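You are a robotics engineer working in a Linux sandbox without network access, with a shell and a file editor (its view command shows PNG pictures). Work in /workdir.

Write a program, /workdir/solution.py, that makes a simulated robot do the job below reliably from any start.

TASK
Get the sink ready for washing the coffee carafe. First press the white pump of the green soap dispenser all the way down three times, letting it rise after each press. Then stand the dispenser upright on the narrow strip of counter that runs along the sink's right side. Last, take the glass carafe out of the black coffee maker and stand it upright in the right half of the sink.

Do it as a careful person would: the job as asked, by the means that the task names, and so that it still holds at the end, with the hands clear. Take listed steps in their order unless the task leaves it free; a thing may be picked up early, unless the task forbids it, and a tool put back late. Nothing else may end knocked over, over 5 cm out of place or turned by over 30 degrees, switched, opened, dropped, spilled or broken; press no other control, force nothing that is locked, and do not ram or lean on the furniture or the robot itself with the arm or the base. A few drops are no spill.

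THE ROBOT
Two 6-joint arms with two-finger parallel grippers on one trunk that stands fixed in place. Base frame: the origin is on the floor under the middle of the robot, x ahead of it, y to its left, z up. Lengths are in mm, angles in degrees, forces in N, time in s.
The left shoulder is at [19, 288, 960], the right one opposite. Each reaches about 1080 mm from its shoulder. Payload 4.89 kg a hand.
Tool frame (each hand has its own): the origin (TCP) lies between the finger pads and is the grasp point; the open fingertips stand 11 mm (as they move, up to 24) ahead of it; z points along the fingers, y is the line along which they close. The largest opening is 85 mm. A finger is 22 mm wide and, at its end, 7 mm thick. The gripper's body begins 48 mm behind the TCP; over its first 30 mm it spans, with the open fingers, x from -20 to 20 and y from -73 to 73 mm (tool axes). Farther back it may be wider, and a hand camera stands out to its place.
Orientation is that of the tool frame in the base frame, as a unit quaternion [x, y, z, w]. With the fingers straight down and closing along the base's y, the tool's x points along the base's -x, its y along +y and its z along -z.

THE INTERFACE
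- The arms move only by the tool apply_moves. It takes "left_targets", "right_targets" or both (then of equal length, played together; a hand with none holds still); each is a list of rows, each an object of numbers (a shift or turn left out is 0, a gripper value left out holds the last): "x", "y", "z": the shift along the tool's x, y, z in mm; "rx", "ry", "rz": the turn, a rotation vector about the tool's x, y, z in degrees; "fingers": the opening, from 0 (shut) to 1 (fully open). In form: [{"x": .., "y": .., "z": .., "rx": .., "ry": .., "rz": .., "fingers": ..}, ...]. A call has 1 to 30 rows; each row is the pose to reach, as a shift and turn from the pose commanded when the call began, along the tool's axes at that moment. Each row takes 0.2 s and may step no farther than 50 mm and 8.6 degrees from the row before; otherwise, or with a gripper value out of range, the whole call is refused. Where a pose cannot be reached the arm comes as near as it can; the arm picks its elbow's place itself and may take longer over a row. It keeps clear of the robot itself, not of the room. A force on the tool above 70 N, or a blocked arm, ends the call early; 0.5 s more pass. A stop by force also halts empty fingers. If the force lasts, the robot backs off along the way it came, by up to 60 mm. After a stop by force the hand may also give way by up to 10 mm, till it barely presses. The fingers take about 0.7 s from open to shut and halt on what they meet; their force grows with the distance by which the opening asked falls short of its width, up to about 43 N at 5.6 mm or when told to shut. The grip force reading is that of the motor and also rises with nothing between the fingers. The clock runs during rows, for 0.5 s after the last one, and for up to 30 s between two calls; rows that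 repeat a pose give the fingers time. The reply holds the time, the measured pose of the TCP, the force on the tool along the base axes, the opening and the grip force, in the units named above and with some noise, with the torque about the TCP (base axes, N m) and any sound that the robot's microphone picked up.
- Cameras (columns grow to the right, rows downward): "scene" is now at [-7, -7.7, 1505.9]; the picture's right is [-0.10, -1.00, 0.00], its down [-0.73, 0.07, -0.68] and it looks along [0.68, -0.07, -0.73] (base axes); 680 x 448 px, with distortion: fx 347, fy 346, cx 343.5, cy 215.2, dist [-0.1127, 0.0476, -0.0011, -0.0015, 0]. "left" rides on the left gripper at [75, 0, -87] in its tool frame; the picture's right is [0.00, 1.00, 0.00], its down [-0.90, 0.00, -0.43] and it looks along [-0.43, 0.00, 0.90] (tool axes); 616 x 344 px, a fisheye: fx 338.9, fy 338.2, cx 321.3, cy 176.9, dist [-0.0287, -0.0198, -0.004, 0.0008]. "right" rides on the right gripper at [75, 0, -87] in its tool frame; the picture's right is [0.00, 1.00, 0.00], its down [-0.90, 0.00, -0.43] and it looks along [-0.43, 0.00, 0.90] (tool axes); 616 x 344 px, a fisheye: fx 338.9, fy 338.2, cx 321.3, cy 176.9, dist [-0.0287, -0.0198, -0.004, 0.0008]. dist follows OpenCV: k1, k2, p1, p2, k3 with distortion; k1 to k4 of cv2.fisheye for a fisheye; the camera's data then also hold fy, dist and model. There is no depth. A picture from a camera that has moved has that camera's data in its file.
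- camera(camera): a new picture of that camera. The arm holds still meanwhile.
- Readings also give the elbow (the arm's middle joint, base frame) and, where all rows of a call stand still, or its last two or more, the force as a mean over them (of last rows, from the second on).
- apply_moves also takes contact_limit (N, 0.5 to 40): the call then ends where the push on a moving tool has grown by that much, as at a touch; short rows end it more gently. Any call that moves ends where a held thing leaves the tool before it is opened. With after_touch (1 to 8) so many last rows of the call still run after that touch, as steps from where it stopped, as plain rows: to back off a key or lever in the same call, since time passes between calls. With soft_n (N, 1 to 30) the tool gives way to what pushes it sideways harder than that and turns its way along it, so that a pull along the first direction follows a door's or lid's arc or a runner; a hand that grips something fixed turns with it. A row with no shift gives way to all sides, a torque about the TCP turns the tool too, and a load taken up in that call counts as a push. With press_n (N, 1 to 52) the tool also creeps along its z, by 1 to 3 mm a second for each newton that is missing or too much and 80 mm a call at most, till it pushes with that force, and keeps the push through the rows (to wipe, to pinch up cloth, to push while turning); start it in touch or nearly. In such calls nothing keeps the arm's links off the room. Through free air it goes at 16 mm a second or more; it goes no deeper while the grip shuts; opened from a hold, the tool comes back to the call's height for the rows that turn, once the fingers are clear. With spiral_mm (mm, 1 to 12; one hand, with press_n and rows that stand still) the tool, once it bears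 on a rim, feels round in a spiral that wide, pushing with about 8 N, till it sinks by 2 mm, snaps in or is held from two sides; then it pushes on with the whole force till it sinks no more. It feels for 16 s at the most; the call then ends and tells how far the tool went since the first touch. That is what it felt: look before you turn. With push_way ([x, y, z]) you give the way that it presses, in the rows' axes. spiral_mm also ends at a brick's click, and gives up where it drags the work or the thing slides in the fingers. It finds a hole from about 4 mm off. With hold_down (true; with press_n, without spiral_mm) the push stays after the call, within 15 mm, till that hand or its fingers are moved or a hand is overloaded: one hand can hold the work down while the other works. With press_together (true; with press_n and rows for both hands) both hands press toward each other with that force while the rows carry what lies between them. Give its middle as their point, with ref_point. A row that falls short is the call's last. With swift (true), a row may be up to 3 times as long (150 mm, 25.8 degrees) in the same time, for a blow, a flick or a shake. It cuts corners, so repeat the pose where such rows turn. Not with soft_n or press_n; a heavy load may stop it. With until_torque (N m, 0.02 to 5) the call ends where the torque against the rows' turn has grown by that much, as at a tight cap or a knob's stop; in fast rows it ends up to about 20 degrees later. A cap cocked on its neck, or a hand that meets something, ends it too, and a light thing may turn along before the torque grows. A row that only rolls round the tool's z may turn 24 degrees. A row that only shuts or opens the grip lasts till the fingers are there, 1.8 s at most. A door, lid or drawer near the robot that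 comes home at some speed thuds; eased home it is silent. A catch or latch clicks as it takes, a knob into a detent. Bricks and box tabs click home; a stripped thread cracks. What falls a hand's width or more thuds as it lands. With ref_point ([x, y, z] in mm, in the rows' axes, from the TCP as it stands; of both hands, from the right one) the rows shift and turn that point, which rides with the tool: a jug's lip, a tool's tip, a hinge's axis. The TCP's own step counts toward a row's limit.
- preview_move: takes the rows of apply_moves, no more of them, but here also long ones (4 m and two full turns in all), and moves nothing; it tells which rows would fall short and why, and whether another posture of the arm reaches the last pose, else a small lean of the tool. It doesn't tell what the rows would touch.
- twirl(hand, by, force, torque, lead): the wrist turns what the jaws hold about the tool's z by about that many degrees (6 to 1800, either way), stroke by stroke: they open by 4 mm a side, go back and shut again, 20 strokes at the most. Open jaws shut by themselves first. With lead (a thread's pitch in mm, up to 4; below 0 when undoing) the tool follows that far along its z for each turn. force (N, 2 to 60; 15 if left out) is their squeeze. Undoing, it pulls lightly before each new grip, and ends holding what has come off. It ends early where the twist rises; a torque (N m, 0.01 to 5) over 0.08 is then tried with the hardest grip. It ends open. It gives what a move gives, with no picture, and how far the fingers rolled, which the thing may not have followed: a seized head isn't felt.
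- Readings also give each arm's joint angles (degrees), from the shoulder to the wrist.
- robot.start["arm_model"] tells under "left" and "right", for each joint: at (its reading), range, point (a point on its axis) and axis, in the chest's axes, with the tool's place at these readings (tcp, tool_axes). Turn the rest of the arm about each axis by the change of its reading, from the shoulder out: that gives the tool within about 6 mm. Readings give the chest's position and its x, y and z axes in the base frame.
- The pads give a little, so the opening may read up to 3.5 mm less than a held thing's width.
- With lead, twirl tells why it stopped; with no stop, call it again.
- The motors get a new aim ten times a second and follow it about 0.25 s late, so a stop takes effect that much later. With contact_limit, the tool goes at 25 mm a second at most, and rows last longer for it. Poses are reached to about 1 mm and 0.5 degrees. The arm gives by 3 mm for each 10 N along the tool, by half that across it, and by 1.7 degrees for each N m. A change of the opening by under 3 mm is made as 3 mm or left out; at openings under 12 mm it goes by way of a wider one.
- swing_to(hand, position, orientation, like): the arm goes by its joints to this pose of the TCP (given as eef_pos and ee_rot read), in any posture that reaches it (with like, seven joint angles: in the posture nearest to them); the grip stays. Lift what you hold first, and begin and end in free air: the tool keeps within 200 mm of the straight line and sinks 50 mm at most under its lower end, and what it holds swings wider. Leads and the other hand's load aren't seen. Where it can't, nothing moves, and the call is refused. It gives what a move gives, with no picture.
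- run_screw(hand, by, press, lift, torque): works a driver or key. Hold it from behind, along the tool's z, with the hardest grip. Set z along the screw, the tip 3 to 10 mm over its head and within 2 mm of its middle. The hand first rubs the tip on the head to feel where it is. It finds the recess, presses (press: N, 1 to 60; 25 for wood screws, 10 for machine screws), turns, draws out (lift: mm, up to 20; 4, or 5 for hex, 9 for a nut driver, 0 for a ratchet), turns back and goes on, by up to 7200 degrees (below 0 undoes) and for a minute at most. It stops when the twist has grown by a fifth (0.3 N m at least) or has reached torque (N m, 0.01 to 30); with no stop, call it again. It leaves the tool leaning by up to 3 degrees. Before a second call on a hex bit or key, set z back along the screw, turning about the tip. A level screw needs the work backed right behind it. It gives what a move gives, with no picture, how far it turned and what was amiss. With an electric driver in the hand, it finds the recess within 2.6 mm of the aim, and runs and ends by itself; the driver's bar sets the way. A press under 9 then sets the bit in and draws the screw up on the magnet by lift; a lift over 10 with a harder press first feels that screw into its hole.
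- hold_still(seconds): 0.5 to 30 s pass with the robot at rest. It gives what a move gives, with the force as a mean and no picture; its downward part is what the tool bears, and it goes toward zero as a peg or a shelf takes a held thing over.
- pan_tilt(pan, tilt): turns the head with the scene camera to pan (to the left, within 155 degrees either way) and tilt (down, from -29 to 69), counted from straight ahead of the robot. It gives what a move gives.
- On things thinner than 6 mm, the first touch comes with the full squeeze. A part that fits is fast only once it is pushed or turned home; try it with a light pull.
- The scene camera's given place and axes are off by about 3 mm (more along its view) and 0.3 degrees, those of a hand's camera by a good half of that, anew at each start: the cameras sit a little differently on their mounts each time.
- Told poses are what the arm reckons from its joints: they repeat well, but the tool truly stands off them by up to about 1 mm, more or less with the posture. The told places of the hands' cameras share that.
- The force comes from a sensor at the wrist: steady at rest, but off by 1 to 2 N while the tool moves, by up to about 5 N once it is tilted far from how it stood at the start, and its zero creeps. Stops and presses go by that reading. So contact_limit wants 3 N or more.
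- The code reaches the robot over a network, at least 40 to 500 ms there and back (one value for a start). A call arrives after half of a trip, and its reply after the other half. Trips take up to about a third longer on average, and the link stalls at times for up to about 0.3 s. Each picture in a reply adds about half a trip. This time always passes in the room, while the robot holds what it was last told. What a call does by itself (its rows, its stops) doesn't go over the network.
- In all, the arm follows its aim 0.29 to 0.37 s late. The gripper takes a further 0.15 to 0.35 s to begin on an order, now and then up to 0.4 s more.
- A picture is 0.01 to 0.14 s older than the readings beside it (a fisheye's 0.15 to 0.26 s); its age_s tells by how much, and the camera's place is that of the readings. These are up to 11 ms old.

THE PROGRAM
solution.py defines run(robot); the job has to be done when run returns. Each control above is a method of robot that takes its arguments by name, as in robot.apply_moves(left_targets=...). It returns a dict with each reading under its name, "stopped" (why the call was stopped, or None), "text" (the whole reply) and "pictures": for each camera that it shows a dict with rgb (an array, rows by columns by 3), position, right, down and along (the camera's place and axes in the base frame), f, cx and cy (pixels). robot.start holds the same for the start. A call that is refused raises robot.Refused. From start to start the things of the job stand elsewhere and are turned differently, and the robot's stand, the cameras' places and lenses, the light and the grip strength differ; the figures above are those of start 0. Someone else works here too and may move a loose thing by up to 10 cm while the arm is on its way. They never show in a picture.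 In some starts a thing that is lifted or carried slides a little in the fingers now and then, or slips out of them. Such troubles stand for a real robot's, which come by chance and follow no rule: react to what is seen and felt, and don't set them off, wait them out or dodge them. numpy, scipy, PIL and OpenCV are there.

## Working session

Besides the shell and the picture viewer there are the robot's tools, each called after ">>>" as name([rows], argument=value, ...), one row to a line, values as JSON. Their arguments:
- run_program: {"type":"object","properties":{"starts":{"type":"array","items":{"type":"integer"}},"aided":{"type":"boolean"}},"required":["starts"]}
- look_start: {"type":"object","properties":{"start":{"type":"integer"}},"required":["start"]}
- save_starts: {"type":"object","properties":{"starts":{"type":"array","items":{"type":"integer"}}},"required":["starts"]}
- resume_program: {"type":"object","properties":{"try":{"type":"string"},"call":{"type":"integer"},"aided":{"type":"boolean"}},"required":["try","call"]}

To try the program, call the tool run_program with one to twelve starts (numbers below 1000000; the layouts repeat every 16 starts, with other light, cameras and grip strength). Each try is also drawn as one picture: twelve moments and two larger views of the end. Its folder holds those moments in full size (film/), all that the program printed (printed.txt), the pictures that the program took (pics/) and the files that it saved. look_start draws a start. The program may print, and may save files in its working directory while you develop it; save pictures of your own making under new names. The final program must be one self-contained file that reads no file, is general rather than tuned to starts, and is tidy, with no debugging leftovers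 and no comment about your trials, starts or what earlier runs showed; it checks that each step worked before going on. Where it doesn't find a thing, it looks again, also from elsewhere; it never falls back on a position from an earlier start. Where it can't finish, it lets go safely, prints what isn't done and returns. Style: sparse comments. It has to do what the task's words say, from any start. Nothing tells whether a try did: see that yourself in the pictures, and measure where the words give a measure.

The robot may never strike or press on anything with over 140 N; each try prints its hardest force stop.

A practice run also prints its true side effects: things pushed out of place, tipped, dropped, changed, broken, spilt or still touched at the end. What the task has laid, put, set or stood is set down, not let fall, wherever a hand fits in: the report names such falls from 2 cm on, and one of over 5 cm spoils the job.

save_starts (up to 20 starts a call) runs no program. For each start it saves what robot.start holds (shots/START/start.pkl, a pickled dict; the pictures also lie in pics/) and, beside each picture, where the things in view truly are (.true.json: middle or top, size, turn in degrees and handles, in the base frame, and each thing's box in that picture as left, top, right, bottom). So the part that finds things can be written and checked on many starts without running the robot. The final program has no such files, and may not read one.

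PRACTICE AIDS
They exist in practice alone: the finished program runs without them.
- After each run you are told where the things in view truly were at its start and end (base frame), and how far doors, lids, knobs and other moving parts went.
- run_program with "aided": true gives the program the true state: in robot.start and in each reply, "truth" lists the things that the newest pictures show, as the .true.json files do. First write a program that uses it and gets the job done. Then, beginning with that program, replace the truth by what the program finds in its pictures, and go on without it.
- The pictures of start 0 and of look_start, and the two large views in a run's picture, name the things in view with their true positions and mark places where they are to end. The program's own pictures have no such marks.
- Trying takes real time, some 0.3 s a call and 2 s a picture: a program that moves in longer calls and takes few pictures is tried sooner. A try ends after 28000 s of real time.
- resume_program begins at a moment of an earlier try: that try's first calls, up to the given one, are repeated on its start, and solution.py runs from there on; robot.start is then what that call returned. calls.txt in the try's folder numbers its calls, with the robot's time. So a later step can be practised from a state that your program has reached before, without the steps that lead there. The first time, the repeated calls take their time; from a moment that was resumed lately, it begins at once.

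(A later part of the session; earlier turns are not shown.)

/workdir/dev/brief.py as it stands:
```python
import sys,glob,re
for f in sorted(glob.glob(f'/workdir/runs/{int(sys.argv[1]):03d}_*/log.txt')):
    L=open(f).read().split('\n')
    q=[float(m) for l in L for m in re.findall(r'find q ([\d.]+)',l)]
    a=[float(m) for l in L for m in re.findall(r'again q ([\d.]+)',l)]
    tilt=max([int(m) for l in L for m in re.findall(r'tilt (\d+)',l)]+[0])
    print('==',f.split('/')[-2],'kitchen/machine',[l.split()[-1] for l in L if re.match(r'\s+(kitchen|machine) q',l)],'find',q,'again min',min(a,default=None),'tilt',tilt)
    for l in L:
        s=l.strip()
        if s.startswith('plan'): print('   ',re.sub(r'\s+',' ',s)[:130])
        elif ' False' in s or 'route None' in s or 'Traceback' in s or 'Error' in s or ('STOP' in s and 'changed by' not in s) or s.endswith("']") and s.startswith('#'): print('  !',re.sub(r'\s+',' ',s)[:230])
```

>>> run_program(starts=[100,101,102,103,104,105,106,107,108,109,110,111])

```text
start 100: the program ran to its end; ended at 176 s after 73 calls; force stops 0; side effects: none; picture: runs/010_start100/film.png
truly, at the start (base frame, mm): soap dispenser pump middle [925.0, 69.0, 918.0], slid to -0.0 (shut 0.0, open 13.0); soap dispenser middle [915.0, 67.0, 828.0], turned -168.0 degrees; sink counter top [739.0, -81.0, 910.0], turned -135.0 degrees; coffee carafe middle [681.0, -419.0, 997.0], turned 138.0 degrees; coffee maker lid middle [687.0, -466.0, 1161.0], turned to -0.0 degrees (shut 0.0, open 58.0)
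truly, at the end (base frame, mm): soap dispenser pump middle [809.0, -152.0, 1068.0], slid to -0.0 (shut 0.0, open 13.0); soap dispenser middle [800.0, -147.0, 978.0], turned 150.0 degrees; sink counter top [739.0, -81.0, 910.0], turned -135.0 degrees; coffee carafe middle [964.0, 1.0, 815.0], turned 105.0 degrees; kitchen sink top [940.0, 35.0, 760.0], turned -135.0 degrees; paper towel roll middle [834.0, -332.0, 1057.0], turned -135.0 degrees; lid middle [953.0, -285.0, 1153.0], turned -120.0 degrees; coffee maker lid middle [687.0, -466.0, 1161.0], turned to -0.0 degrees (shut 0.0, open 58.0); lid middle [1036.0, -208.0, 1096.0], turned -125.0 degrees; soap refill bottle middle [953.0, -285.0, 1034.0], turned -120.0 degrees; coffee maker switch middle [719.0, -356.0, 927.0], turned to -0.0 degrees (shut 0.0, open 14.0); drip coffee maker cord middle [869.0, -398.0, 1055.0]; drip coffee maker middle [686.0, -464.0, 1032.0], turned 163.0 degrees; drip coffee maker plug middle [965.0, -354.0, 1255.0], turned -135.0 degrees; dish soap bottle middle [1036.0, -208.0, 1007.0], turned -125.0 degrees; outlet test button middle [996.0, -342.0, 1267.0], slid to -0.0 (shut 0.0, open 3.0)
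truly, parts that move: soap dispenser pump slides from 0 (shut) to 13 (open) mm: -0 at the start, -0 to 13 on the way, -0 at the end; coffee maker lid turns from 0 (shut) to 58 (open) degrees: -0 at the start, -0 to -0 on the way, -0 at the end; coffee maker switch turns from 0 (shut) to 14 (open) degrees: -0 at the start, -0 to -0 on the way, -0 at the end; faucet lever turns from 0 (shut) to 28 (open) degrees: -0 at the start, -0 to -0 on the way, -0 at the end; outlet test button slides from 0 (shut) to 3 (open) mm: -0 at the start, -0 to -0 on the way, -0 at the end
Done.

start 101: the program ran to its end; ended at 223 s after 86 calls; force stops 0; side effects: none; picture: runs/010_start101/film.png
truly, at the start (base frame, mm): soap dispenser pump middle [556.0, 710.0, 918.0], slid to -0.0 (shut 0.0, open 13.0); soap dispenser middle [563.0, 704.0, 828.0], turned -39.0 degrees; sink counter top [630.0, 415.0, 910.0], turned -90.0 degrees; coffee carafe middle [827.0, 135.0, 997.0], turned -177.0 degrees; kitchen sink top [690.0, 639.0, 760.0], turned -90.0 degrees
truly, at the end (base frame, mm): soap dispenser pump middle [752.0, 441.0, 1068.0], slid to -0.0 (shut 0.0, open 13.0); soap dispenser middle [759.0, 435.0, 978.0], turned -39.0 degrees; sink counter top [630.0, 415.0, 910.0], turned -90.0 degrees; coffee carafe middle [679.0, 657.0, 815.0], turned 120.0 degrees; kitchen sink top [690.0, 639.0, 760.0], turned -90.0 degrees; paper towel roll middle [875.0, 305.0, 1057.0], turned -90.0 degrees; lid middle [925.0, 422.0, 1153.0], turned -75.0 degrees; lid middle [930.0, 535.0, 1096.0], turned -80.0 degrees; soap refill bottle middle [925.0, 422.0, 1034.0], turned -75.0 degrees; drip coffee maker cord middle [946.0, 282.0, 1055.0]; drip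 coffee maker plug middle [982.0, 382.0, 1255.0], turned -90.0 degrees; coffee maker switch middle [811.0, 206.0, 927.0], turned to -0.0 degrees (shut 0.0, open 14.0); dish soap bottle middle [930.0, 535.0, 1007.0], turned -80.0 degrees; coffee maker lid middle [865.0, 106.0, 1161.0], turned to -0.0 degrees (shut 0.0, open 58.0); drip coffee maker middle [863.0, 107.0, 1032.0], turned -152.0 degrees
truly, parts that move: soap dispenser pump slides from 0 (shut) to 13 (open) mm: -0 at the start, -0 to 13 on the way, -0 at the end; faucet lever turns from 0 (shut) to 28 (open) degrees: -0 at the start, -0 to -0 on the way, -0 at the end; coffee maker switch turns from 0 (shut) to 14 (open) degrees: -0 at the start, -0 to -0 on the way, -0 at the end; coffee maker lid turns from 0 (shut) to 58 (open) degrees: -0 at the start, -0 to -0 on the way, -0 at the end
Done.

start 102: the program ran to its end; ended at 164 s after 69 calls; force stops 0; side effects: none; picture: runs/010_start102/film.png
truly, at the start (base frame, mm): soap dispenser pump middle [637.0, 628.0, 918.0], slid to -0.0 (shut 0.0, open 13.0); soap dispenser middle [642.0, 620.0, 828.0], turned -58.0 degrees; sink counter top [530.0, 415.0, 910.0], turned -90.0 degrees; coffee carafe middle [727.0, 135.0, 997.0], turned -177.0 degrees; kitchen sink top [590.0, 639.0, 760.0], turned -90.0 degrees; coffee maker lid middle [765.0, 106.0, 1161.0], turned to -0.0 degrees (shut 0.0, open 58.0); lid middle [830.0, 535.0, 1096.0], turned -80.0 degrees; lid middle [825.0, 422.0, 1153.0], turned -75.0 degrees; paper towel roll middle [775.0, 305.0, 1057.0], turned -90.0 degrees; soap refill bottle middle [825.0, 422.0, 1034.0], turned -75.0 degrees; dish soap bottle middle [830.0, 535.0, 1007.0], turned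 -80.0 degrees; drip coffee maker middle [763.0, 107.0, 1032.0], turned -152.0 degrees; coffee maker switch middle [711.0, 206.0, 927.0], turned to -0.0 degrees (shut 0.0, open 14.0)
truly, at the end (base frame, mm): soap dispenser pump middle [635.0, 427.0, 1068.0], slid to -0.0 (shut 0.0, open 13.0); soap dispenser middle [639.0, 419.0, 978.0], turned -60.0 degrees; sink counter top [530.0, 415.0, 910.0], turned -90.0 degrees; coffee carafe middle [598.0, 666.0, 815.0], turned 131.0 degrees; kitchen sink top [590.0, 639.0, 760.0], turned -90.0 degrees; lid middle [825.0, 422.0, 1153.0], turned -75.0 degrees; lid middle [830.0, 535.0, 1096.0], turned -80.0 degrees; paper towel roll middle [775.0, 305.0, 1057.0], turned -90.0 degrees; soap refill bottle middle [825.0, 422.0, 1034.0], turned -75.0 degrees; drip coffee maker plug middle [882.0, 382.0, 1255.0], turned -90.0 degrees; dish soap bottle middle [830.0, 535.0, 1007.0], turned -80.0 degrees; outlet reset button middle [898.0, 412.0, 1243.0], slid to 3.0 (shut 0.0, open 3.0); outlet test button middle [896.0, 412.0, 1267.0], slid to -0.0 (shut 0.0, open 3.0); drip coffee maker cord middle [846.0, 282.0, 1055.0]; coffee maker switch middle [711.0, 206.0, 927.0], turned to -0.0 degrees (shut 0.0, open 14.0); sink stopper middle [832.0, 650.0, 932.0], turned -90.0 degrees
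truly, parts that move: soap dispenser pump slides from 0 (shut) to 13 (open) mm: -0 at the start, -0 to 13 on the way, -0 at the end; coffee maker lid turns from 0 (shut) to 58 (open) degrees: -0 at the start, -0 to -0 on the way, -0 at the end; coffee maker switch turns from 0 (shut) to 14 (open) degrees: -0 at the start, -0 to -0 on the way, -0 at the end; faucet lever turns from 0 (shut) to 28 (open) degrees: -0 at the start, -0 to -0 on the way, -0 at the end; outlet reset button slides from 0 (shut) to 3 (open) mm: 3 at the start, 3 to 3 on the way, 3 at the end; outlet test button slides from 0 (shut) to 3 (open) mm: -0 at the start, -0 to -0 on the way, -0 at the end
Done.

start 103: the program ran to its end; ended at 190 s after 72 calls; force stops 0; side effects: none; picture: runs/010_start103/film.png
truly, at the start (base frame, mm): soap dispenser pump middle [765.0, 744.0, 918.0], slid to -0.0 (shut 0.0, open 13.0); soap dispenser middle [757.0, 750.0, 828.0], turned 145.0 degrees; sink counter top [580.0, 465.0, 910.0], turned -90.0 degrees; coffee carafe middle [777.0, 185.0, 997.0], turned -177.0 degrees; kitchen sink top [640.0, 689.0, 760.0], turned -90.0 degrees; lid middle [880.0, 585.0, 1096.0], turned -80.0 degrees; lid middle [875.0, 472.0, 1153.0], turned -75.0 degrees; dish soap bottle middle [880.0, 585.0, 1007.0], turned -80.0 degrees; paper towel roll middle [825.0, 355.0, 1057.0], turned -90.0 degrees; soap refill bottle middle [875.0, 472.0, 1034.0], turned -75.0 degrees; drip coffee maker plug middle [932.0, 432.0, 1255.0], turned -90.0 degrees; outlet test button middle [946.0, 462.0, 1267.0], slid to -0.0 (shut 0.0, open 3.0); sink stopper middle [882.0, 700.0, 932.0], turned -90.0 degrees; faucet lever middle [882.0, 887.0,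 1125.0], turned to -0.0 degrees (shut 0.0, open 28.0)
truly, at the end (base frame, mm): soap dispenser pump middle [695.0, 453.0, 1068.0], slid to -0.0 (shut 0.0, open 13.0); soap dispenser middle [687.0, 459.0, 978.0], turned 149.0 degrees; sink counter top [580.0, 465.0, 910.0], turned -90.0 degrees; coffee carafe middle [650.0, 709.0, 815.0], turned 135.0 degrees; kitchen sink top [640.0, 689.0, 760.0], turned -90.0 degrees; lid middle [875.0, 472.0, 1153.0], turned -75.0 degrees; lid middle [880.0, 585.0, 1096.0], turned -80.0 degrees; paper towel roll middle [825.0, 355.0, 1057.0], turned -90.0 degrees; soap refill bottle middle [875.0, 472.0, 1034.0], turned -75.0 degrees; drip coffee maker plug middle [932.0, 432.0, 1255.0], turned -90.0 degrees; dish soap bottle middle [880.0, 585.0, 1007.0], turned -80.0 degrees; outlet test button middle [946.0, 462.0, 1267.0], slid to -0.0 (shut 0.0, open 3.0); drip coffee maker cord middle [896.0, 332.0, 1055.0]; coffee maker switch middle [761.0, 256.0, 927.0], turned to -0.0 degrees (shut 0.0, open 14.0); coffee maker lid middle [815.0, 156.0, 1161.0], turned to -0.0 degrees (shut 0.0, open 58.0); sink stopper middle [882.0, 700.0, 932.0], turned -90.0 degrees
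truly, parts that move: soap dispenser pump slides from 0 (shut) to 13 (open) mm: -0 at the start, -0 to 13 on the way, -0 at the end; outlet test button slides from 0 (shut) to 3 (open) mm: -0 at the start, -0 to -0 on the way, -0 at the end; faucet lever turns from 0 (shut) to 28 (open) degrees: -0 at the start, -0 to -0 on the way, -0 at the end; coffee maker switch turns from 0 (shut) to 14 (open) degrees: -0 at the start, -0 to -0 on the way, -0 at the end; coffee maker lid turns from 0 (shut) to 58 (open) degrees: -0 at the start, -0 to -0 on the way, -0 at the end
Done.

start 104: the program ran to its end; ended at 175 s after 69 calls; force stops 0; side effects: none; picture: runs/010_start104/film.png
truly, at the start (base frame, mm): soap dispenser pump middle [683.0, 675.0, 918.0], slid to -0.0 (shut 0.0, open 13.0); soap dispenser middle [684.0, 665.0, 828.0], turned -86.0 degrees; sink counter top [530.0, 465.0, 910.0], turned -90.0 degrees; coffee carafe middle [727.0, 185.0, 997.0], turned -177.0 degrees; kitchen sink top [590.0, 689.0, 760.0], turned -90.0 degrees; lid middle [825.0, 472.0, 1153.0], turned -75.0 degrees; paper towel roll middle [775.0, 355.0, 1057.0], turned -90.0 degrees; coffee maker lid middle [765.0, 156.0, 1161.0], turned to -0.0 degrees (shut 0.0, open 58.0); lid middle [830.0, 585.0, 1096.0], turned -80.0 degrees; soap refill bottle middle [825.0, 472.0, 1034.0], turned -75.0 degrees; drip coffee maker middle [763.0, 157.0, 1032.0], turned -152.0 degrees; dish soap bottle middle [830.0, 585.0, 1007.0], turned -80.0 degrees; coffee maker switch middle [711.0, 256.0, 927.0], turned to -0.0 degrees (shut 0.0, open 14.0)
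truly, at the end (base frame, mm): soap dispenser pump middle [631.0, 471.0, 1068.0], slid to -0.0 (shut 0.0, open 13.0); soap dispenser middle [633.0, 461.0, 978.0], turned -82.0 degrees; sink counter top [530.0, 465.0, 910.0], turned -90.0 degrees; coffee carafe middle [583.0, 703.0, 815.0], turned 120.0 degrees; kitchen sink top [590.0, 689.0, 760.0], turned -90.0 degrees; lid middle [825.0, 472.0, 1153.0], turned -75.0 degrees; lid middle [830.0, 585.0, 1096.0], turned -80.0 degrees; paper towel roll middle [775.0, 355.0, 1057.0], turned -90.0 degrees; soap refill bottle middle [825.0, 472.0, 1034.0], turned -75.0 degrees; drip coffee maker plug middle [882.0, 432.0, 1255.0], turned -90.0 degrees; dish soap bottle middle [830.0, 585.0, 1007.0], turned -80.0 degrees; drip coffee maker cord middle [846.0, 332.0, 1055.0]; sink stopper middle [832.0, 700.0, 932.0], turned -90.0 degrees; coffee maker switch middle [711.0, 256.0, 927.0], turned to -0.0 degrees (shut 0.0, open 14.0); coffee maker lid middle [765.0, 156.0, 1161.0], turned to -0.0 degrees (shut 0.0, open 58.0); faucet lever middle [832.0, 887.0, 1125.0], turned to -0.0 degrees (shut 0.0, open 28.0)
truly, parts that move: soap dispenser pump slides from 0 (shut) to 13 (open) mm: -0 at the start, -0 to 13 on the way, -0 at the end; coffee maker lid turns from 0 (shut) to 58 (open) degrees: -0 at the start, -0 to -0 on the way, -0 at the end; coffee maker switch turns from 0 (shut) to 14 (open) degrees: -0 at the start, -0 to -0 on the way, -0 at the end; faucet lever turns from 0 (shut) to 28 (open) degrees: -0 at the start, -0 to -0 on the way, -0 at the end
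Done.

start 105: the program ran to its end; ended at 170 s after 68 calls; force stops 0; side effects: none; picture: runs/010_start105/film.png
truly, at the start (base frame, mm): soap dispenser pump middle [582.0, 659.0, 918.0], slid to -0.0 (shut 0.0, open 13.0); soap dispenser middle [587.0, 651.0, 828.0], turned -56.0 degrees; sink counter top [580.0, 465.0, 910.0], turned -90.0 degrees; coffee carafe middle [777.0, 185.0, 997.0], turned -177.0 degrees
truly, at the end (base frame, mm): soap dispenser pump middle [683.0, 469.0, 1068.0], slid to -0.0 (shut 0.0, open 13.0); soap dispenser middle [689.0, 462.0, 978.0], turned -50.0 degrees; sink counter top [580.0, 465.0, 910.0], turned -90.0 degrees; coffee carafe middle [630.0, 706.0, 815.0], turned 121.0 degrees; kitchen sink top [640.0, 689.0, 760.0], turned -90.0 degrees; lid middle [875.0, 472.0, 1153.0], turned -75.0 degrees; lid middle [880.0, 585.0, 1096.0], turned -80.0 degrees; paper towel roll middle [825.0, 355.0, 1057.0], turned -90.0 degrees; soap refill bottle middle [875.0, 472.0, 1034.0], turned -75.0 degrees; drip coffee maker plug middle [932.0, 432.0, 1255.0], turned -90.0 degrees; dish soap bottle middle [880.0, 585.0, 1007.0], turned -80.0 degrees; drip coffee maker cord middle [896.0, 332.0, 1055.0]; sink stopper middle [882.0, 700.0, 932.0], turned -90.0 degrees; coffee maker switch middle [761.0, 256.0, 927.0], turned to -0.0 degrees (shut 0.0, open 14.0); coffee maker lid middle [815.0, 156.0, 1161.0], turned to -0.0 degrees (shut 0.0, open 58.0); faucet lever middle [882.0, 887.0, 1125.0], turned to -0.0 degrees (shut 0.0, open 28.0)
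truly, parts that move: soap dispenser pump slides from 0 (shut) to 13 (open) mm: -0 at the start, -0 to 13 on the way, -0 at the end; faucet lever turns from 0 (shut) to 28 (open) degrees: -0 at the start, -0 to -0 on the way, -0 at the end; coffee maker switch turns from 0 (shut) to 14 (open) degrees: -0 at the start, -0 to -0 on the way, -0 at the end; coffee maker lid turns from 0 (shut) to 58 (open) degrees: -0 at the start, -0 to -0 on the way, -0 at the end
Done.

start 106: the program ran to its end; ended at 176 s after 68 calls; force stops 0; side effects: none; picture: runs/010_start106/film.png
truly, at the start (base frame, mm): soap dispenser pump middle [562.0, 679.0, 918.0], slid to -0.0 (shut 0.0, open 13.0); soap dispenser middle [572.0, 681.0, 828.0], turned 11.0 degrees; sink counter top [580.0, 465.0, 910.0], turned -90.0 degrees; coffee carafe middle [777.0, 185.0, 997.0], turned -177.0 degrees
truly, at the end (base frame, mm): soap dispenser pump middle [681.0, 466.0, 1068.0], slid to -0.0 (shut 0.0, open 13.0); soap dispenser middle [690.0, 462.0, 978.0], turned -20.0 degrees; sink counter top [580.0, 465.0, 910.0], turned -90.0 degrees; coffee carafe middle [649.0, 704.0, 815.0], turned 131.0 degrees; lid middle [875.0, 472.0, 1153.0], turned -75.0 degrees; lid middle [880.0, 585.0, 1096.0], turned -80.0 degrees; paper towel roll middle [825.0, 355.0, 1057.0], turned -90.0 degrees; soap refill bottle middle [875.0, 472.0, 1034.0], turned -75.0 degrees; drip coffee maker plug middle [932.0, 432.0, 1255.0], turned -90.0 degrees; dish soap bottle middle [880.0, 585.0, 1007.0], turned -80.0 degrees; drip coffee maker cord middle [896.0, 332.0, 1055.0]; coffee maker switch middle [761.0, 256.0, 927.0], turned to -0.0 degrees (shut 0.0, open 14.0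); sink stopper middle [882.0, 700.0, 932.0], turned -90.0 degrees; coffee maker lid middle [815.0, 156.0, 1161.0], turned to -0.0 degrees (shut 0.0, open 58.0); faucet lever middle [882.0, 887.0, 1125.0], turned to -0.0 degrees (shut 0.0, open 28.0)
truly, parts that move: soap dispenser pump slides from 0 (shut) to 13 (open) mm: -0 at the start, -0 to 13 on the way, -0 at the end; faucet lever turns from 0 (shut) to 28 (open) degrees: -0 at the start, -0 to -0 on the way, -0 at the end; coffee maker lid turns from 0 (shut) to 58 (open) degrees: -0 at the start, -0 to -0 on the way, -0 at the end; coffee maker switch turns from 0 (shut) to 14 (open) degrees: -0 at the start, -0 to -0 on the way, -0 at the end
Done.

start 107: the program ran to its end; ended at 186 s after 74 calls; force stops 0; side effects: none; picture: runs/010_start107/film.png
truly, at the start (base frame, mm): soap dispenser pump middle [972.0, -27.0, 918.0], slid to -0.0 (shut 0.0, open 13.0); soap dispenser middle [964.0, -22.0, 828.0], turned 145.0 degrees; sink counter top [774.0, -117.0, 910.0], turned -135.0 degrees; coffee carafe middle [716.0, -454.0, 997.0], turned 138.0 degrees; kitchen sink top [975.0, -1.0, 760.0], turned -135.0 degrees; coffee maker lid middle [722.0, -501.0, 1161.0], turned to -0.0 degrees (shut 0.0, open 58.0); drip coffee maker middle [722.0, -499.0, 1032.0], turned 163.0 degrees; coffee maker switch middle [754.0, -392.0, 927.0], turned to -0.0 degrees (shut 0.0, open 14.0); paper towel roll middle [870.0, -368.0, 1057.0], turned -135.0 degrees
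truly, at the end (base frame, mm): soap dispenser pump middle [848.0, -186.0, 1068.0], slid to -0.0 (shut 0.0, open 13.0); soap dispenser middle [840.0, -180.0, 978.0], turned 145.0 degrees; sink counter top [774.0, -117.0, 910.0], turned -135.0 degrees; coffee carafe middle [1010.0, -26.0, 815.0], turned 125.0 degrees; kitchen sink top [975.0, -1.0, 760.0], turned -135.0 degrees; paper towel roll middle [870.0, -368.0, 1057.0], turned -135.0 degrees; lid middle [988.0, -320.0, 1153.0], turned -120.0 degrees; lid middle [1071.0, -244.0, 1096.0], turned -125.0 degrees; soap refill bottle middle [988.0, -320.0, 1034.0], turned -120.0 degrees; coffee maker switch middle [754.0, -392.0, 927.0], turned to -0.0 degrees (shut 0.0, open 14.0); drip coffee maker cord middle [904.0, -433.0, 1055.0]; dish soap bottle middle [1071.0, -244.0, 1007.0], turned -125.0 degrees; drip coffee maker plug middle [1000.0, -389.0, 1255.0], turned -135.0 degrees; coffee maker lid middle [722.0, -501.0, 1161.0], turned to -0.0 degrees (shut 0.0, open 58.0)
truly, parts that move: soap dispenser pump slides from 0 (shut) to 13 (open) mm: -0 at the start, -0 to 13 on the way, -0 at the end; coffee maker lid turns from 0 (shut) to 58 (open) degrees: -0 at the start, -0 to -0 on the way, -0 at the end; coffee maker switch turns from 0 (shut) to 14 (open) degrees: -0 at the start, -0 to -0 on the way, -0 at the end; mug cabinet right door turns from 0 (shut) to 105 (open) degrees: 0 at the start, 0 to 0 on the way, 0 at the end; faucet lever turns from 0 (shut) to 28 (open) degrees: -0 at the start, -0 to -0 on the way, -0 at the end
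Done.

start 108: the program ran to its end; ended at 187 s after 73 calls; force stops 0; side effects: none; picture: runs/010_start108/film.png
truly, at the start (base frame, mm): soap dispenser pump middle [891.0, 62.0, 918.0], slid to -0.0 (shut 0.0, open 13.0); soap dispenser middle [895.0, 71.0, 828.0], turned 66.0 degrees; sink counter top [774.0, -117.0, 910.0], turned -135.0 degrees; coffee carafe middle [716.0, -454.0, 997.0], turned 138.0 degrees; kitchen sink top [975.0, -1.0, 760.0], turned -135.0 degrees; coffee maker lid middle [722.0, -501.0, 1161.0], turned to -0.0 degrees (shut 0.0, open 58.0); drip coffee maker middle [722.0, -499.0, 1032.0], turned 163.0 degrees; coffee maker switch middle [754.0, -392.0, 927.0], turned to -0.0 degrees (shut 0.0, open 14.0); paper towel roll middle [870.0, -368.0, 1057.0], turned -135.0 degrees
truly, at the end (base frame, mm): soap dispenser pump middle [822.0, -179.0, 1068.0], slid to -0.0 (shut 0.0, open 13.0); soap dispenser middle [821.0, -169.0, 978.0], turned 94.0 degrees; sink counter top [774.0, -117.0, 910.0], turned -135.0 degrees; coffee carafe middle [994.0, -37.0, 815.0], turned 115.0 degrees; kitchen sink top [975.0, -1.0, 760.0], turned -135.0 degrees; paper towel roll middle [870.0, -368.0, 1057.0], turned -135.0 degrees; lid middle [988.0, -320.0, 1153.0], turned -120.0 degrees; lid middle [1071.0, -244.0, 1096.0], turned -125.0 degrees; soap refill bottle middle [988.0, -320.0, 1034.0], turned -120.0 degrees; dish soap bottle middle [1071.0, -244.0, 1007.0], turned -125.0 degrees; coffee maker switch middle [754.0, -392.0, 927.0], turned to -0.0 degrees (shut 0.0, open 14.0); drip coffee maker cord middle [904.0, -433.0, 1055.0]; drip coffee maker plug middle [1000.0, -389.0, 1255.0], turned -135.0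 degrees
truly, parts that move: soap dispenser pump slides from 0 (shut) to 13 (open) mm: -0 at the start, -0 to 13 on the way, -0 at the end; coffee maker lid turns from 0 (shut) to 58 (open) degrees: -0 at the start, -0 to -0 on the way, -0 at the end; coffee maker switch turns from 0 (shut) to 14 (open) degrees: -0 at the start, -0 to -0 on the way, -0 at the end; mug cabinet right door turns from 0 (shut) to 105 (open) degrees: 0 at the start, 0 to 0 on the way, 0 at the end; faucet lever turns from 0 (shut) to 28 (open) degrees: -0 at the start, -0 to -0 on the way, -0 at the end; outlet test button slides from 0 (shut) to 3 (open) mm: -0 at the start, -0 to -0 on the way, -0 at the end
Done.

start 109: the program ran to its end; ended at 186 s after 74 calls; force stops 0; side effects: none; picture: runs/010_start109/film.png
truly, at the start (base frame, mm): soap dispenser pump middle [967.0, 5.0, 918.0], slid to -0.0 (shut 0.0, open 13.0); soap dispenser middle [957.0, 4.0, 828.0], turned -176.0 degrees; sink counter top [704.0, -46.0, 910.0], turned -135.0 degrees; coffee carafe middle [645.0, -383.0, 997.0], turned 138.0 degrees; kitchen sink top [904.0, 70.0, 760.0], turned -135.0 degrees; coffee maker lid middle [651.0, -430.0, 1161.0], turned to -0.0 degrees (shut 0.0, open 58.0); coffee maker switch middle [684.0, -321.0, 927.0], turned to -0.0 degrees (shut 0.0, open 14.0); drip coffee maker middle [651.0, -429.0, 1032.0], turned 163.0 degrees
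truly, at the end (base frame, mm): soap dispenser pump middle [788.0, -123.0, 1068.0], slid to -0.0 (shut 0.0, open 13.0); soap dispenser middle [778.0, -124.0, 978.0], turned -174.0 degrees; sink counter top [704.0, -46.0, 910.0], turned -135.0 degrees; coffee carafe middle [929.0, 59.0, 815.0], turned 95.0 degrees; kitchen sink top [904.0, 70.0, 760.0], turned -135.0 degrees; lid middle [917.0, -250.0, 1153.0], turned -120.0 degrees; paper towel roll middle [799.0, -297.0, 1057.0], turned -135.0 degrees; lid middle [1001.0, -173.0, 1096.0], turned -125.0 degrees; coffee maker lid middle [651.0, -430.0, 1161.0], turned to -0.0 degrees (shut 0.0, open 58.0); soap refill bottle middle [917.0, -250.0, 1034.0], turned -120.0 degrees; dish soap bottle middle [1001.0, -173.0, 1007.0], turned -125.0 degrees; drip coffee maker plug middle [929.0, -318.0, 1255.0], turned -135.0 degrees; drip coffee maker cord middle [833.0, -363.0, 1055.0]; outlet test button middle [960.0, -307.0, 1267.0], slid to -0.0 (shut 0.0, open 3.0); coffee maker switch middle [684.0, -321.0, 927.0], turned to -0.0 degrees (shut 0.0, open 14.0); drip coffee maker middle [651.0, -429.0, 1032.0], turned 163.0 degrees
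truly, parts that move: soap dispenser pump slides from 0 (shut) to 13 (open) mm: -0 at the start, -0 to 13 on the way, -0 at the end; coffee maker lid turns from 0 (shut) to 58 (open) degrees: -0 at the start, -0 to -0 on the way, -0 at the end; coffee maker switch turns from 0 (shut) to 14 (open) degrees: -0 at the start, -0 to -0 on the way, -0 at the end; faucet lever turns from 0 (shut) to 28 (open) degrees: -0 at the start, -0 to -0 on the way, -0 at the end; outlet test button slides from 0 (shut) to 3 (open) mm: -0 at the start, -0 to -0 on the way, -0 at the end
Done.

start 110: the program ran to its end; ended at 183 s after 73 calls; force stops 0; side effects: none; picture: runs/010_start110/film.png
truly, at the start (base frame, mm): soap dispenser pump middle [1013.0, 144.0, 918.0], slid to -0.0 (shut 0.0, open 13.0); soap dispenser middle [1022.0, 139.0, 828.0], turned -29.0 degrees; sink counter top [774.0, -46.0, 910.0], turned -135.0 degrees; coffee carafe middle [716.0, -383.0, 997.0], turned 138.0 degrees; coffee maker lid middle [722.0, -430.0, 1161.0], turned to -0.0 degrees (shut 0.0, open 58.0); drip coffee maker middle [722.0, -429.0, 1032.0], turned 163.0 degrees; coffee maker switch middle [754.0, -321.0, 927.0], turned to -0.0 degrees (shut 0.0, open 14.0)
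truly, at the end (base frame, mm): soap dispenser pump middle [842.0, -124.0, 1068.0], slid to -0.0 (shut 0.0, open 13.0); soap dispenser middle [850.0, -129.0, 978.0], turned -34.0 degrees; sink counter top [774.0, -46.0, 910.0], turned -135.0 degrees; coffee carafe middle [1009.0, 44.0, 815.0], turned 115.0 degrees; kitchen sink top [975.0, 70.0, 760.0], turned -135.0 degrees; paper towel roll middle [870.0, -297.0, 1057.0], turned -135.0 degrees; lid middle [988.0, -249.0, 1153.0], turned -120.0 degrees; lid middle [1071.0, -173.0, 1096.0], turned -125.0 degrees; soap refill bottle middle [988.0, -249.0, 1034.0], turned -120.0 degrees; coffee maker lid middle [722.0, -430.0, 1161.0], turned to -0.0 degrees (shut 0.0, open 58.0); dish soap bottle middle [1071.0, -173.0, 1007.0], turned -125.0 degrees; coffee maker switch middle [754.0, -321.0, 927.0], turned to -0.0 degrees (shut 0.0, open 14.0); drip coffee maker cord middle [904.0, -363.0, 1055.0]; drip coffee maker plug middle [1000.0, -318.0, 1255.0], turned -135.0 degrees; drip coffee maker middle [722.0, -429.0, 1032.0], turned 163.0 degrees; small skillet middle [633.0, -682.0, 1229.0], turned -135.0 degrees
truly, parts that move: soap dispenser pump slides from 0 (shut) to 13 (open) mm: -0 at the start, -0 to 13 on the way, -0 at the end; coffee maker lid turns from 0 (shut) to 58 (open) degrees: -0 at the start, -0 to -0 on the way, -0 at the end; coffee maker switch turns from 0 (shut) to 14 (open) degrees: -0 at the start, -0 to -0 on the way, -0 at the end; faucet lever turns from 0 (shut) to 28 (open) degrees: -0 at the start, -0 to -0 on the way, -0 at the end; outlet reset button slides from 0 (shut) to 3 (open) mm: 3 at the start, 3 to 3 on the way, 3 at the end; outlet test button slides from 0 (shut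) to 3 (open) mm: -0 at the start, -0 to -0 on the way, -0 at the end
Done.

start 111: the program ran to its end; ended at 185 s after 73 calls; force stops 0; side effects: none; picture: runs/010_start111/film.png
truly, at the start (base frame, mm): soap dispenser pump middle [932.0, 83.0, 918.0], slid to -0.0 (shut 0.0, open 13.0); soap dispenser middle [931.0, 93.0, 828.0], turned 97.0 degrees; sink counter top [739.0, -152.0, 910.0], turned -135.0 degrees; coffee carafe middle [681.0, -489.0, 997.0], turned 138.0 degrees; coffee maker lid middle [687.0, -536.0, 1161.0], turned to -0.0 degrees (shut 0.0, open 58.0)
truly, at the end (base frame, mm): soap dispenser pump middle [793.0, -213.0, 1068.0], slid to -0.0 (shut 0.0, open 13.0); soap dispenser middle [789.0, -204.0, 978.0], turned 115.0 degrees; sink counter top [739.0, -152.0, 910.0], turned -135.0 degrees; coffee carafe middle [938.0, -43.0, 815.0], turned 95.0 degrees; kitchen sink top [940.0, -36.0, 760.0], turned -135.0 degrees; paper towel roll middle [834.0, -403.0, 1057.0], turned -135.0 degrees; lid middle [953.0, -355.0, 1153.0], turned -120.0 degrees; coffee maker switch middle [719.0, -427.0, 927.0], turned to -0.0 degrees (shut 0.0, open 14.0); lid middle [1036.0, -279.0, 1096.0], turned -125.0 degrees; soap refill bottle middle [953.0, -355.0, 1034.0], turned -120.0 degrees; drip coffee maker cord middle [869.0, -469.0, 1055.0]; dish soap bottle middle [1036.0, -279.0, 1007.0], turned -125.0 degrees; small skillet middle [597.0, -788.0, 1229.0], turned -135.0 degrees; coffee maker lid middle [687.0, -536.0, 1161.0], turned to -0.0 degrees (shut 0.0, open 58.0); drip coffee maker plug middle [965.0, -424.0, 1255.0], turned -135.0 degrees
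truly, parts that move: soap dispenser pump slides from 0 (shut) to 13 (open) mm: -0 at the start, -0 to 13 on the way, -0 at the end; coffee maker lid turns from 0 (shut) to 58 (open) degrees: -0 at the start, -0 to -0 on the way, -0 at the end; faucet lever turns from 0 (shut) to 28 (open) degrees: -0 at the start, -0 to -0 on the way, -0 at the end; coffee maker switch turns from 0 (shut) to 14 (open) degrees: -0 at the start, -0 to -0 on the way, -0 at the end
Done.
```

```bash
cd /workdir/dev; python brief.py 10 | grep -v "plan lean" | cut -c1-250; sed -n '/^pump/,/locate carafe/p' ../runs/010_start101/log.txt | cut -c1-250
```

```text
== 010_start100 kitchen/machine ['0.85', '0.86', '0.84'] find [0.93, 0.93, 0.93, 0.68, 0.74, 0.81] again min 0.72 tilt 0
== 010_start101 kitchen/machine ['0.71', '0.83', '0.83'] find [0.63, 0.92, 0.93, 0.95, 0.62, 0.82, 0.33, 0.93, 0.85] again min 0.52 tilt 0
  ! glimpse dispenser False (0.7s)
== 010_start102 kitchen/machine ['0.71', '0.66', '0.73'] find [0.99, 0.9, 0.89, 0.6, 0.92, 0.91] again min 0.64 tilt 0
== 010_start103 kitchen/machine ['0.66', '0.73', '0.80'] find [0.92, 0.73, 0.96, 0.65, 0.94, 0.75] again min 0.29 tilt 0
== 010_start104 kitchen/machine ['0.79', '0.73', '0.82'] find [0.95, 0.76, 0.92, 0.67, 0.81, 0.94] again min 0.57 tilt 0
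== 010_start105 kitchen/machine ['0.90', '0.81', '0.84'] find [0.92, 0.91, 0.69, 0.66, 0.77, 0.87] again min 0.62 tilt 0
== 010_start106 kitchen/machine ['0.84', '0.79', '0.82'] find [0.97, 0.92, 0.93, 0.65, 0.77, 0.69] again min 0.59 tilt 0
== 010_start107 kitchen/machine ['0.72', '0.66', '0.62'] find [1.0, 0.9, 0.83, 0.77, 0.88, 0.64] again min 0.44 tilt 0
== 010_start108 kitchen/machine ['0.79', '0.73', '0.74'] find [0.88, 0.88, 0.76, 0.82, 0.83, 0.92] again min 0.63 tilt 0
  ! route None (1.6s)
  ! route None (1.6s)
== 010_start109 kitchen/machine ['0.50', '0.67', '0.62'] find [0.99, 0.79, 0.73, 0.66, 0.62, 0.8] again min 0.34 tilt 0
== 010_start110 kitchen/machine ['0.65', '0.80', '0.81'] find [1.0, 0.88, 0.78, 0.69, 0.8, 0.78] again min 0.58 tilt 0
== 010_start111 kitchen/machine ['0.83', '0.81', '0.75'] find [0.96, 0.84, 0.85, 0.69, 0.71, 0.68] again min 0.67 tilt 0
pump None (1.4s)
  route 4 (0.7s)
 plan lean 0 at [  0.    0.  138.7] goal [110.  -3. 910.] yaw 140.0 merit 32.0 53.0 way gap 25 slack 50 (0.9s)
  route 4 (0.6s)
        #36 t 81.8 l n12 cl - at [564.7 703.7 968.9] F [-0.4  0.5  0.4] o 64.4   
      picture 7
      again q 0.83 shift [ 0.2 -0.6  0. ]
  still_there dispenser True [564.8 703.1 760. ] 139 K [-65.  290.2 760. ] yaw 139.0  (0.1s)
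        #38 t 86.6 l n17 cl 6 at [564.7 703.2 899.2] F [ 0.2 -0.4 -0.2] o 64.4   
      picture 8
      again q 0.58 shift [ 0.8 -0.4  0. ]
  still_there dispenser True [565.6 702.7 760. ] 141 K [-64.3 289.8 760. ] yaw 141.4  (0.1s)
        #40 t 89.4 l n3 cl - at [564.8 703.3 899.2] F [0.4 0.1 0.2] o 30.4   
        #41 t 91.9 l n8 cl - at [564.6 702.5 917.7] F [ 0.5  0.3 -2.6] o 30.4   
 take dispenser True [565.6 702.7 760. ] 141 K [-64.3 289.8 760. ] yaw 141.4  (0.9s)
        #42 t 94.8 l n10 cl 10 at [565.5 703.2 954.1] F [ 0.  -0.3 -2.4] o 30.4   
 convey True (0.0s)
        #43 t 100.3 l n23 cl - at [ 742.   409.9 1103. ] F [-0.4  0.1 -2.8] o 30.4   
 convey True (0.0s)
        #44 t 104.1 l n15 cl 4 at [ 741.6  409.9 1065.6] F [-0.5  0.5 -1.6] o 30.4   
        #45 t 106.8 l n15 cl 4 at [ 740.2  410.2 1049. ] F [ 0.3  0.1 -1.7] o 30.4  STOP stopped in row 9 (left hand): the force on the tool changed by as much as was asked; the commanded pose now li 
 set_down dispenser None [565.6 702.7 760. ] 141 K [-64.3 289.8 760. ] yaw 141.4  (0.0s)
        #46 t 108.8 l n3 cl - at [ 740.2  410.3 1049.2] F [0.4 1.  0.1] o 64.0   
        #47 t 113.1 l n17 cl 10 at [ 739.7  410.  1119. ] F [-0.3  1.2  0.1] o 64.0   
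 release dispenser None [739.9 409.9 910. ] 140 K [110.  -3. 910.] yaw 140.0  (0.0s)
  route 4 (0.5s)
        #48 t 116.9 l n12 cl - at [ 715.   453.5 1205.6] F [-0.3  0.6 -0.1] o 85.2   
      picture 9
  find q 0.93 (0.4s)
 locate dispenser None [756.9 439.6 910. ] 142 K [126.8  25.3 910. ] yaw 141.6  (0.9s)
  route 4 (0.6s)
 plan lean 0 at [  0.   -0.  138.7] goal [110.  -3. 910.] yaw 140.0 merit 68.0 53.0 way gap 26 slack 53 (0.8s)
  route 1 (0.0s)
        #50 t 121.4 l n10 cl - at [ 756.5  438.6 1118.8] F [-0.4  0.5  0.1] o 64.4   
      picture 10
      again q 0.82 shift [0.3 0.  0. ]
  still_there dispenser True [757.2 439.6 910. ] 140 K [127.1  25.3 910. ] yaw 140.0  (0.2s)
        #52 t 126.3 l n17 cl 6 at [ 757.3  440.1 1049.1] F [0.2 0.4 0.4] o 64.4   
      picture 11
      again q 0.52 shift [ 0.6 -0.6  0. ]
  still_there dispenser True [757.8 439.  910. ] 138 K [127.7  24.7 910. ] yaw 137.5  (0.1s)
        #54 t 129.1 l n3 cl - at [ 757.3  440.1 1049.1] F [-0.4  1.1  0.3] o 30.8   
        #55 t 131.6 l n8 cl - at [ 757.9  439.2 1068.1] F [ 0.5  0.4 -3. ] o 30.8   
 take dispenser True [757.8 439.  910. ] 138 K [127.7  24.7 910. ] yaw 137.5  (0.3s)
        #56 t 134.5 l n10 cl 10 at [ 757.8  439.1 1103.1] F [ 0.1  0.2 -2.7] o 30.8   
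 convey True (0.0s)
        #57 t 137.0 l n8 cl - at [ 739.6  411.4 1104.6] F [-0.1  0.7 -1.9] o 30.8   
 convey True (0.0s)
        #58 t 141.1 l n16 cl 4 at [ 740.5  411.3 1063.8] F [-0.1  0.4 -2.3] o 30.8   
        #59 t 143.6 l n15 cl 4 at [ 740.1  410.9 1049.1] F [ 0.6  0.7 -2.6] o 30.8  STOP stopped in row 9 (left hand): the force on the tool changed by as much as was asked; the commanded pose now li 
 set_down dispenser None [757.8 439.  910. ] 138 K [127.7  24.7 910. ] yaw 137.5  (0.0s)
        #60 t 145.7 l n3 cl - at [ 740.2  410.9 1049.3] F [0.  0.9 0.6] o 64.0   
        #61 t 150.0 l n17 cl 10 at [ 739.6  411.  1118.9] F [ 0.5  0.6 -0.2] o 64.0   
 release dispenser None [740.1 411.3 910. ] 140 K [110.  -3. 910.] yaw 140.0  (0.0s)
  route 4 (0.5s)
        #62 t 153.4 l n10 cl - at [ 715.   454.2 1205.7] F [0.8 1.1 0. ] o 84.8   
      picture 12
  find q 0.95 (0.4s)
 locate dispenser None [759.6 433.7 910. ] 142 K [129.2  19.3 910. ] yaw 142.0  (0.9s)
shift dispenser None [759.6 433.7 910. ] 142 K [129.2  19.3 910. ] yaw 142.0  (4.8s)
  route 4 (0.5s)
        #64 t 159.2 l n18 cl - at [ 682.6  145.1 1142.3] F [-0.4 -1.4  2. ] o 84.8   
      picture 13
  find q 0.62 (0.5s)
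 locate carafe None [848.9 135.5 942. ] -177 K [ 218.2 -279.   942. ] yaw -176.9  (1.0s)
```

View /workdir/runs/010_start101/film.png

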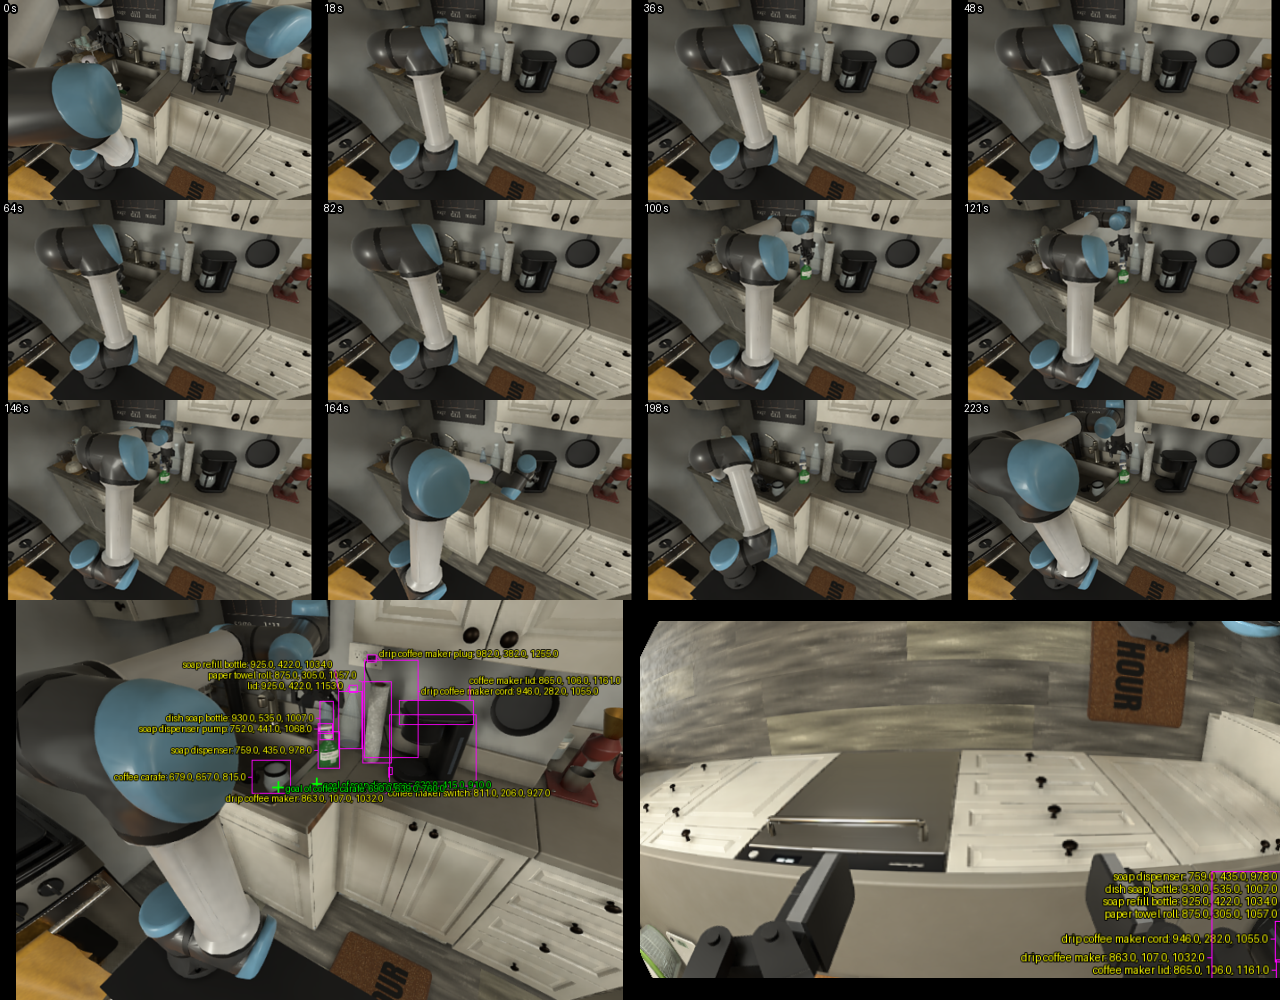

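>>> run_program(starts=[101], aided=true)

```text
start 101: the program ran to its end; ended at 188 s after 75 calls; force stops 0; side effects: none; picture: runs/011_start101/film.png
truly, at the start (base frame, mm): soap dispenser pump middle [556.0, 710.0, 918.0], slid to -0.0 (shut 0.0, open 13.0); soap dispenser middle [563.0, 704.0, 828.0], turned -39.0 degrees; sink counter top [630.0, 415.0, 910.0], turned -90.0 degrees; coffee carafe middle [827.0, 135.0, 997.0], turned -177.0 degrees; kitchen sink top [690.0, 639.0, 760.0], turned -90.0 degrees
truly, at the end (base frame, mm): soap dispenser pump middle [733.0, 417.0, 1068.0], slid to -0.0 (shut 0.0, open 13.0); soap dispenser middle [742.0, 413.0, 978.0], turned -29.0 degrees; sink counter top [630.0, 415.0, 910.0], turned -90.0 degrees; coffee carafe middle [685.0, 648.0, 815.0], turned 125.0 degrees; kitchen sink top [690.0, 639.0, 760.0], turned -90.0 degrees; paper towel roll middle [875.0, 305.0, 1057.0], turned -90.0 degrees; lid middle [925.0, 422.0, 1153.0], turned -75.0 degrees; soap refill bottle middle [925.0, 422.0, 1034.0], turned -75.0 degrees; lid middle [930.0, 535.0, 1096.0], turned -80.0 degrees; coffee maker switch middle [811.0, 206.0, 927.0], turned to -0.0 degrees (shut 0.0, open 14.0); drip coffee maker cord middle [946.0, 282.0, 1055.0]; coffee maker lid middle [865.0, 106.0, 1161.0], turned to -0.0 degrees (shut 0.0, open 58.0); drip coffee maker plug middle [982.0, 382.0, 1255.0], turned -90.0 degrees; dish soap bottle middle [930.0, 535.0, 1007.0], turned -80.0 degrees; drip coffee maker middle [863.0, 107.0, 1032.0], turned -152.0 degrees
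truly, parts that move: soap dispenser pump slides from 0 (shut) to 13 (open) mm: -0 at the start, -0 to 13 on the way, -0 at the end; faucet lever turns from 0 (shut) to 28 (open) degrees: -0 at the start, -0 to -0 on the way, -0 at the end; coffee maker switch turns from 0 (shut) to 14 (open) degrees: -0 at the start, -0 to -0 on the way, -0 at the end; coffee maker lid turns from 0 (shut) to 58 (open) degrees: -0 at the start, -0 to -0 on the way, -0 at the end
Done.
```

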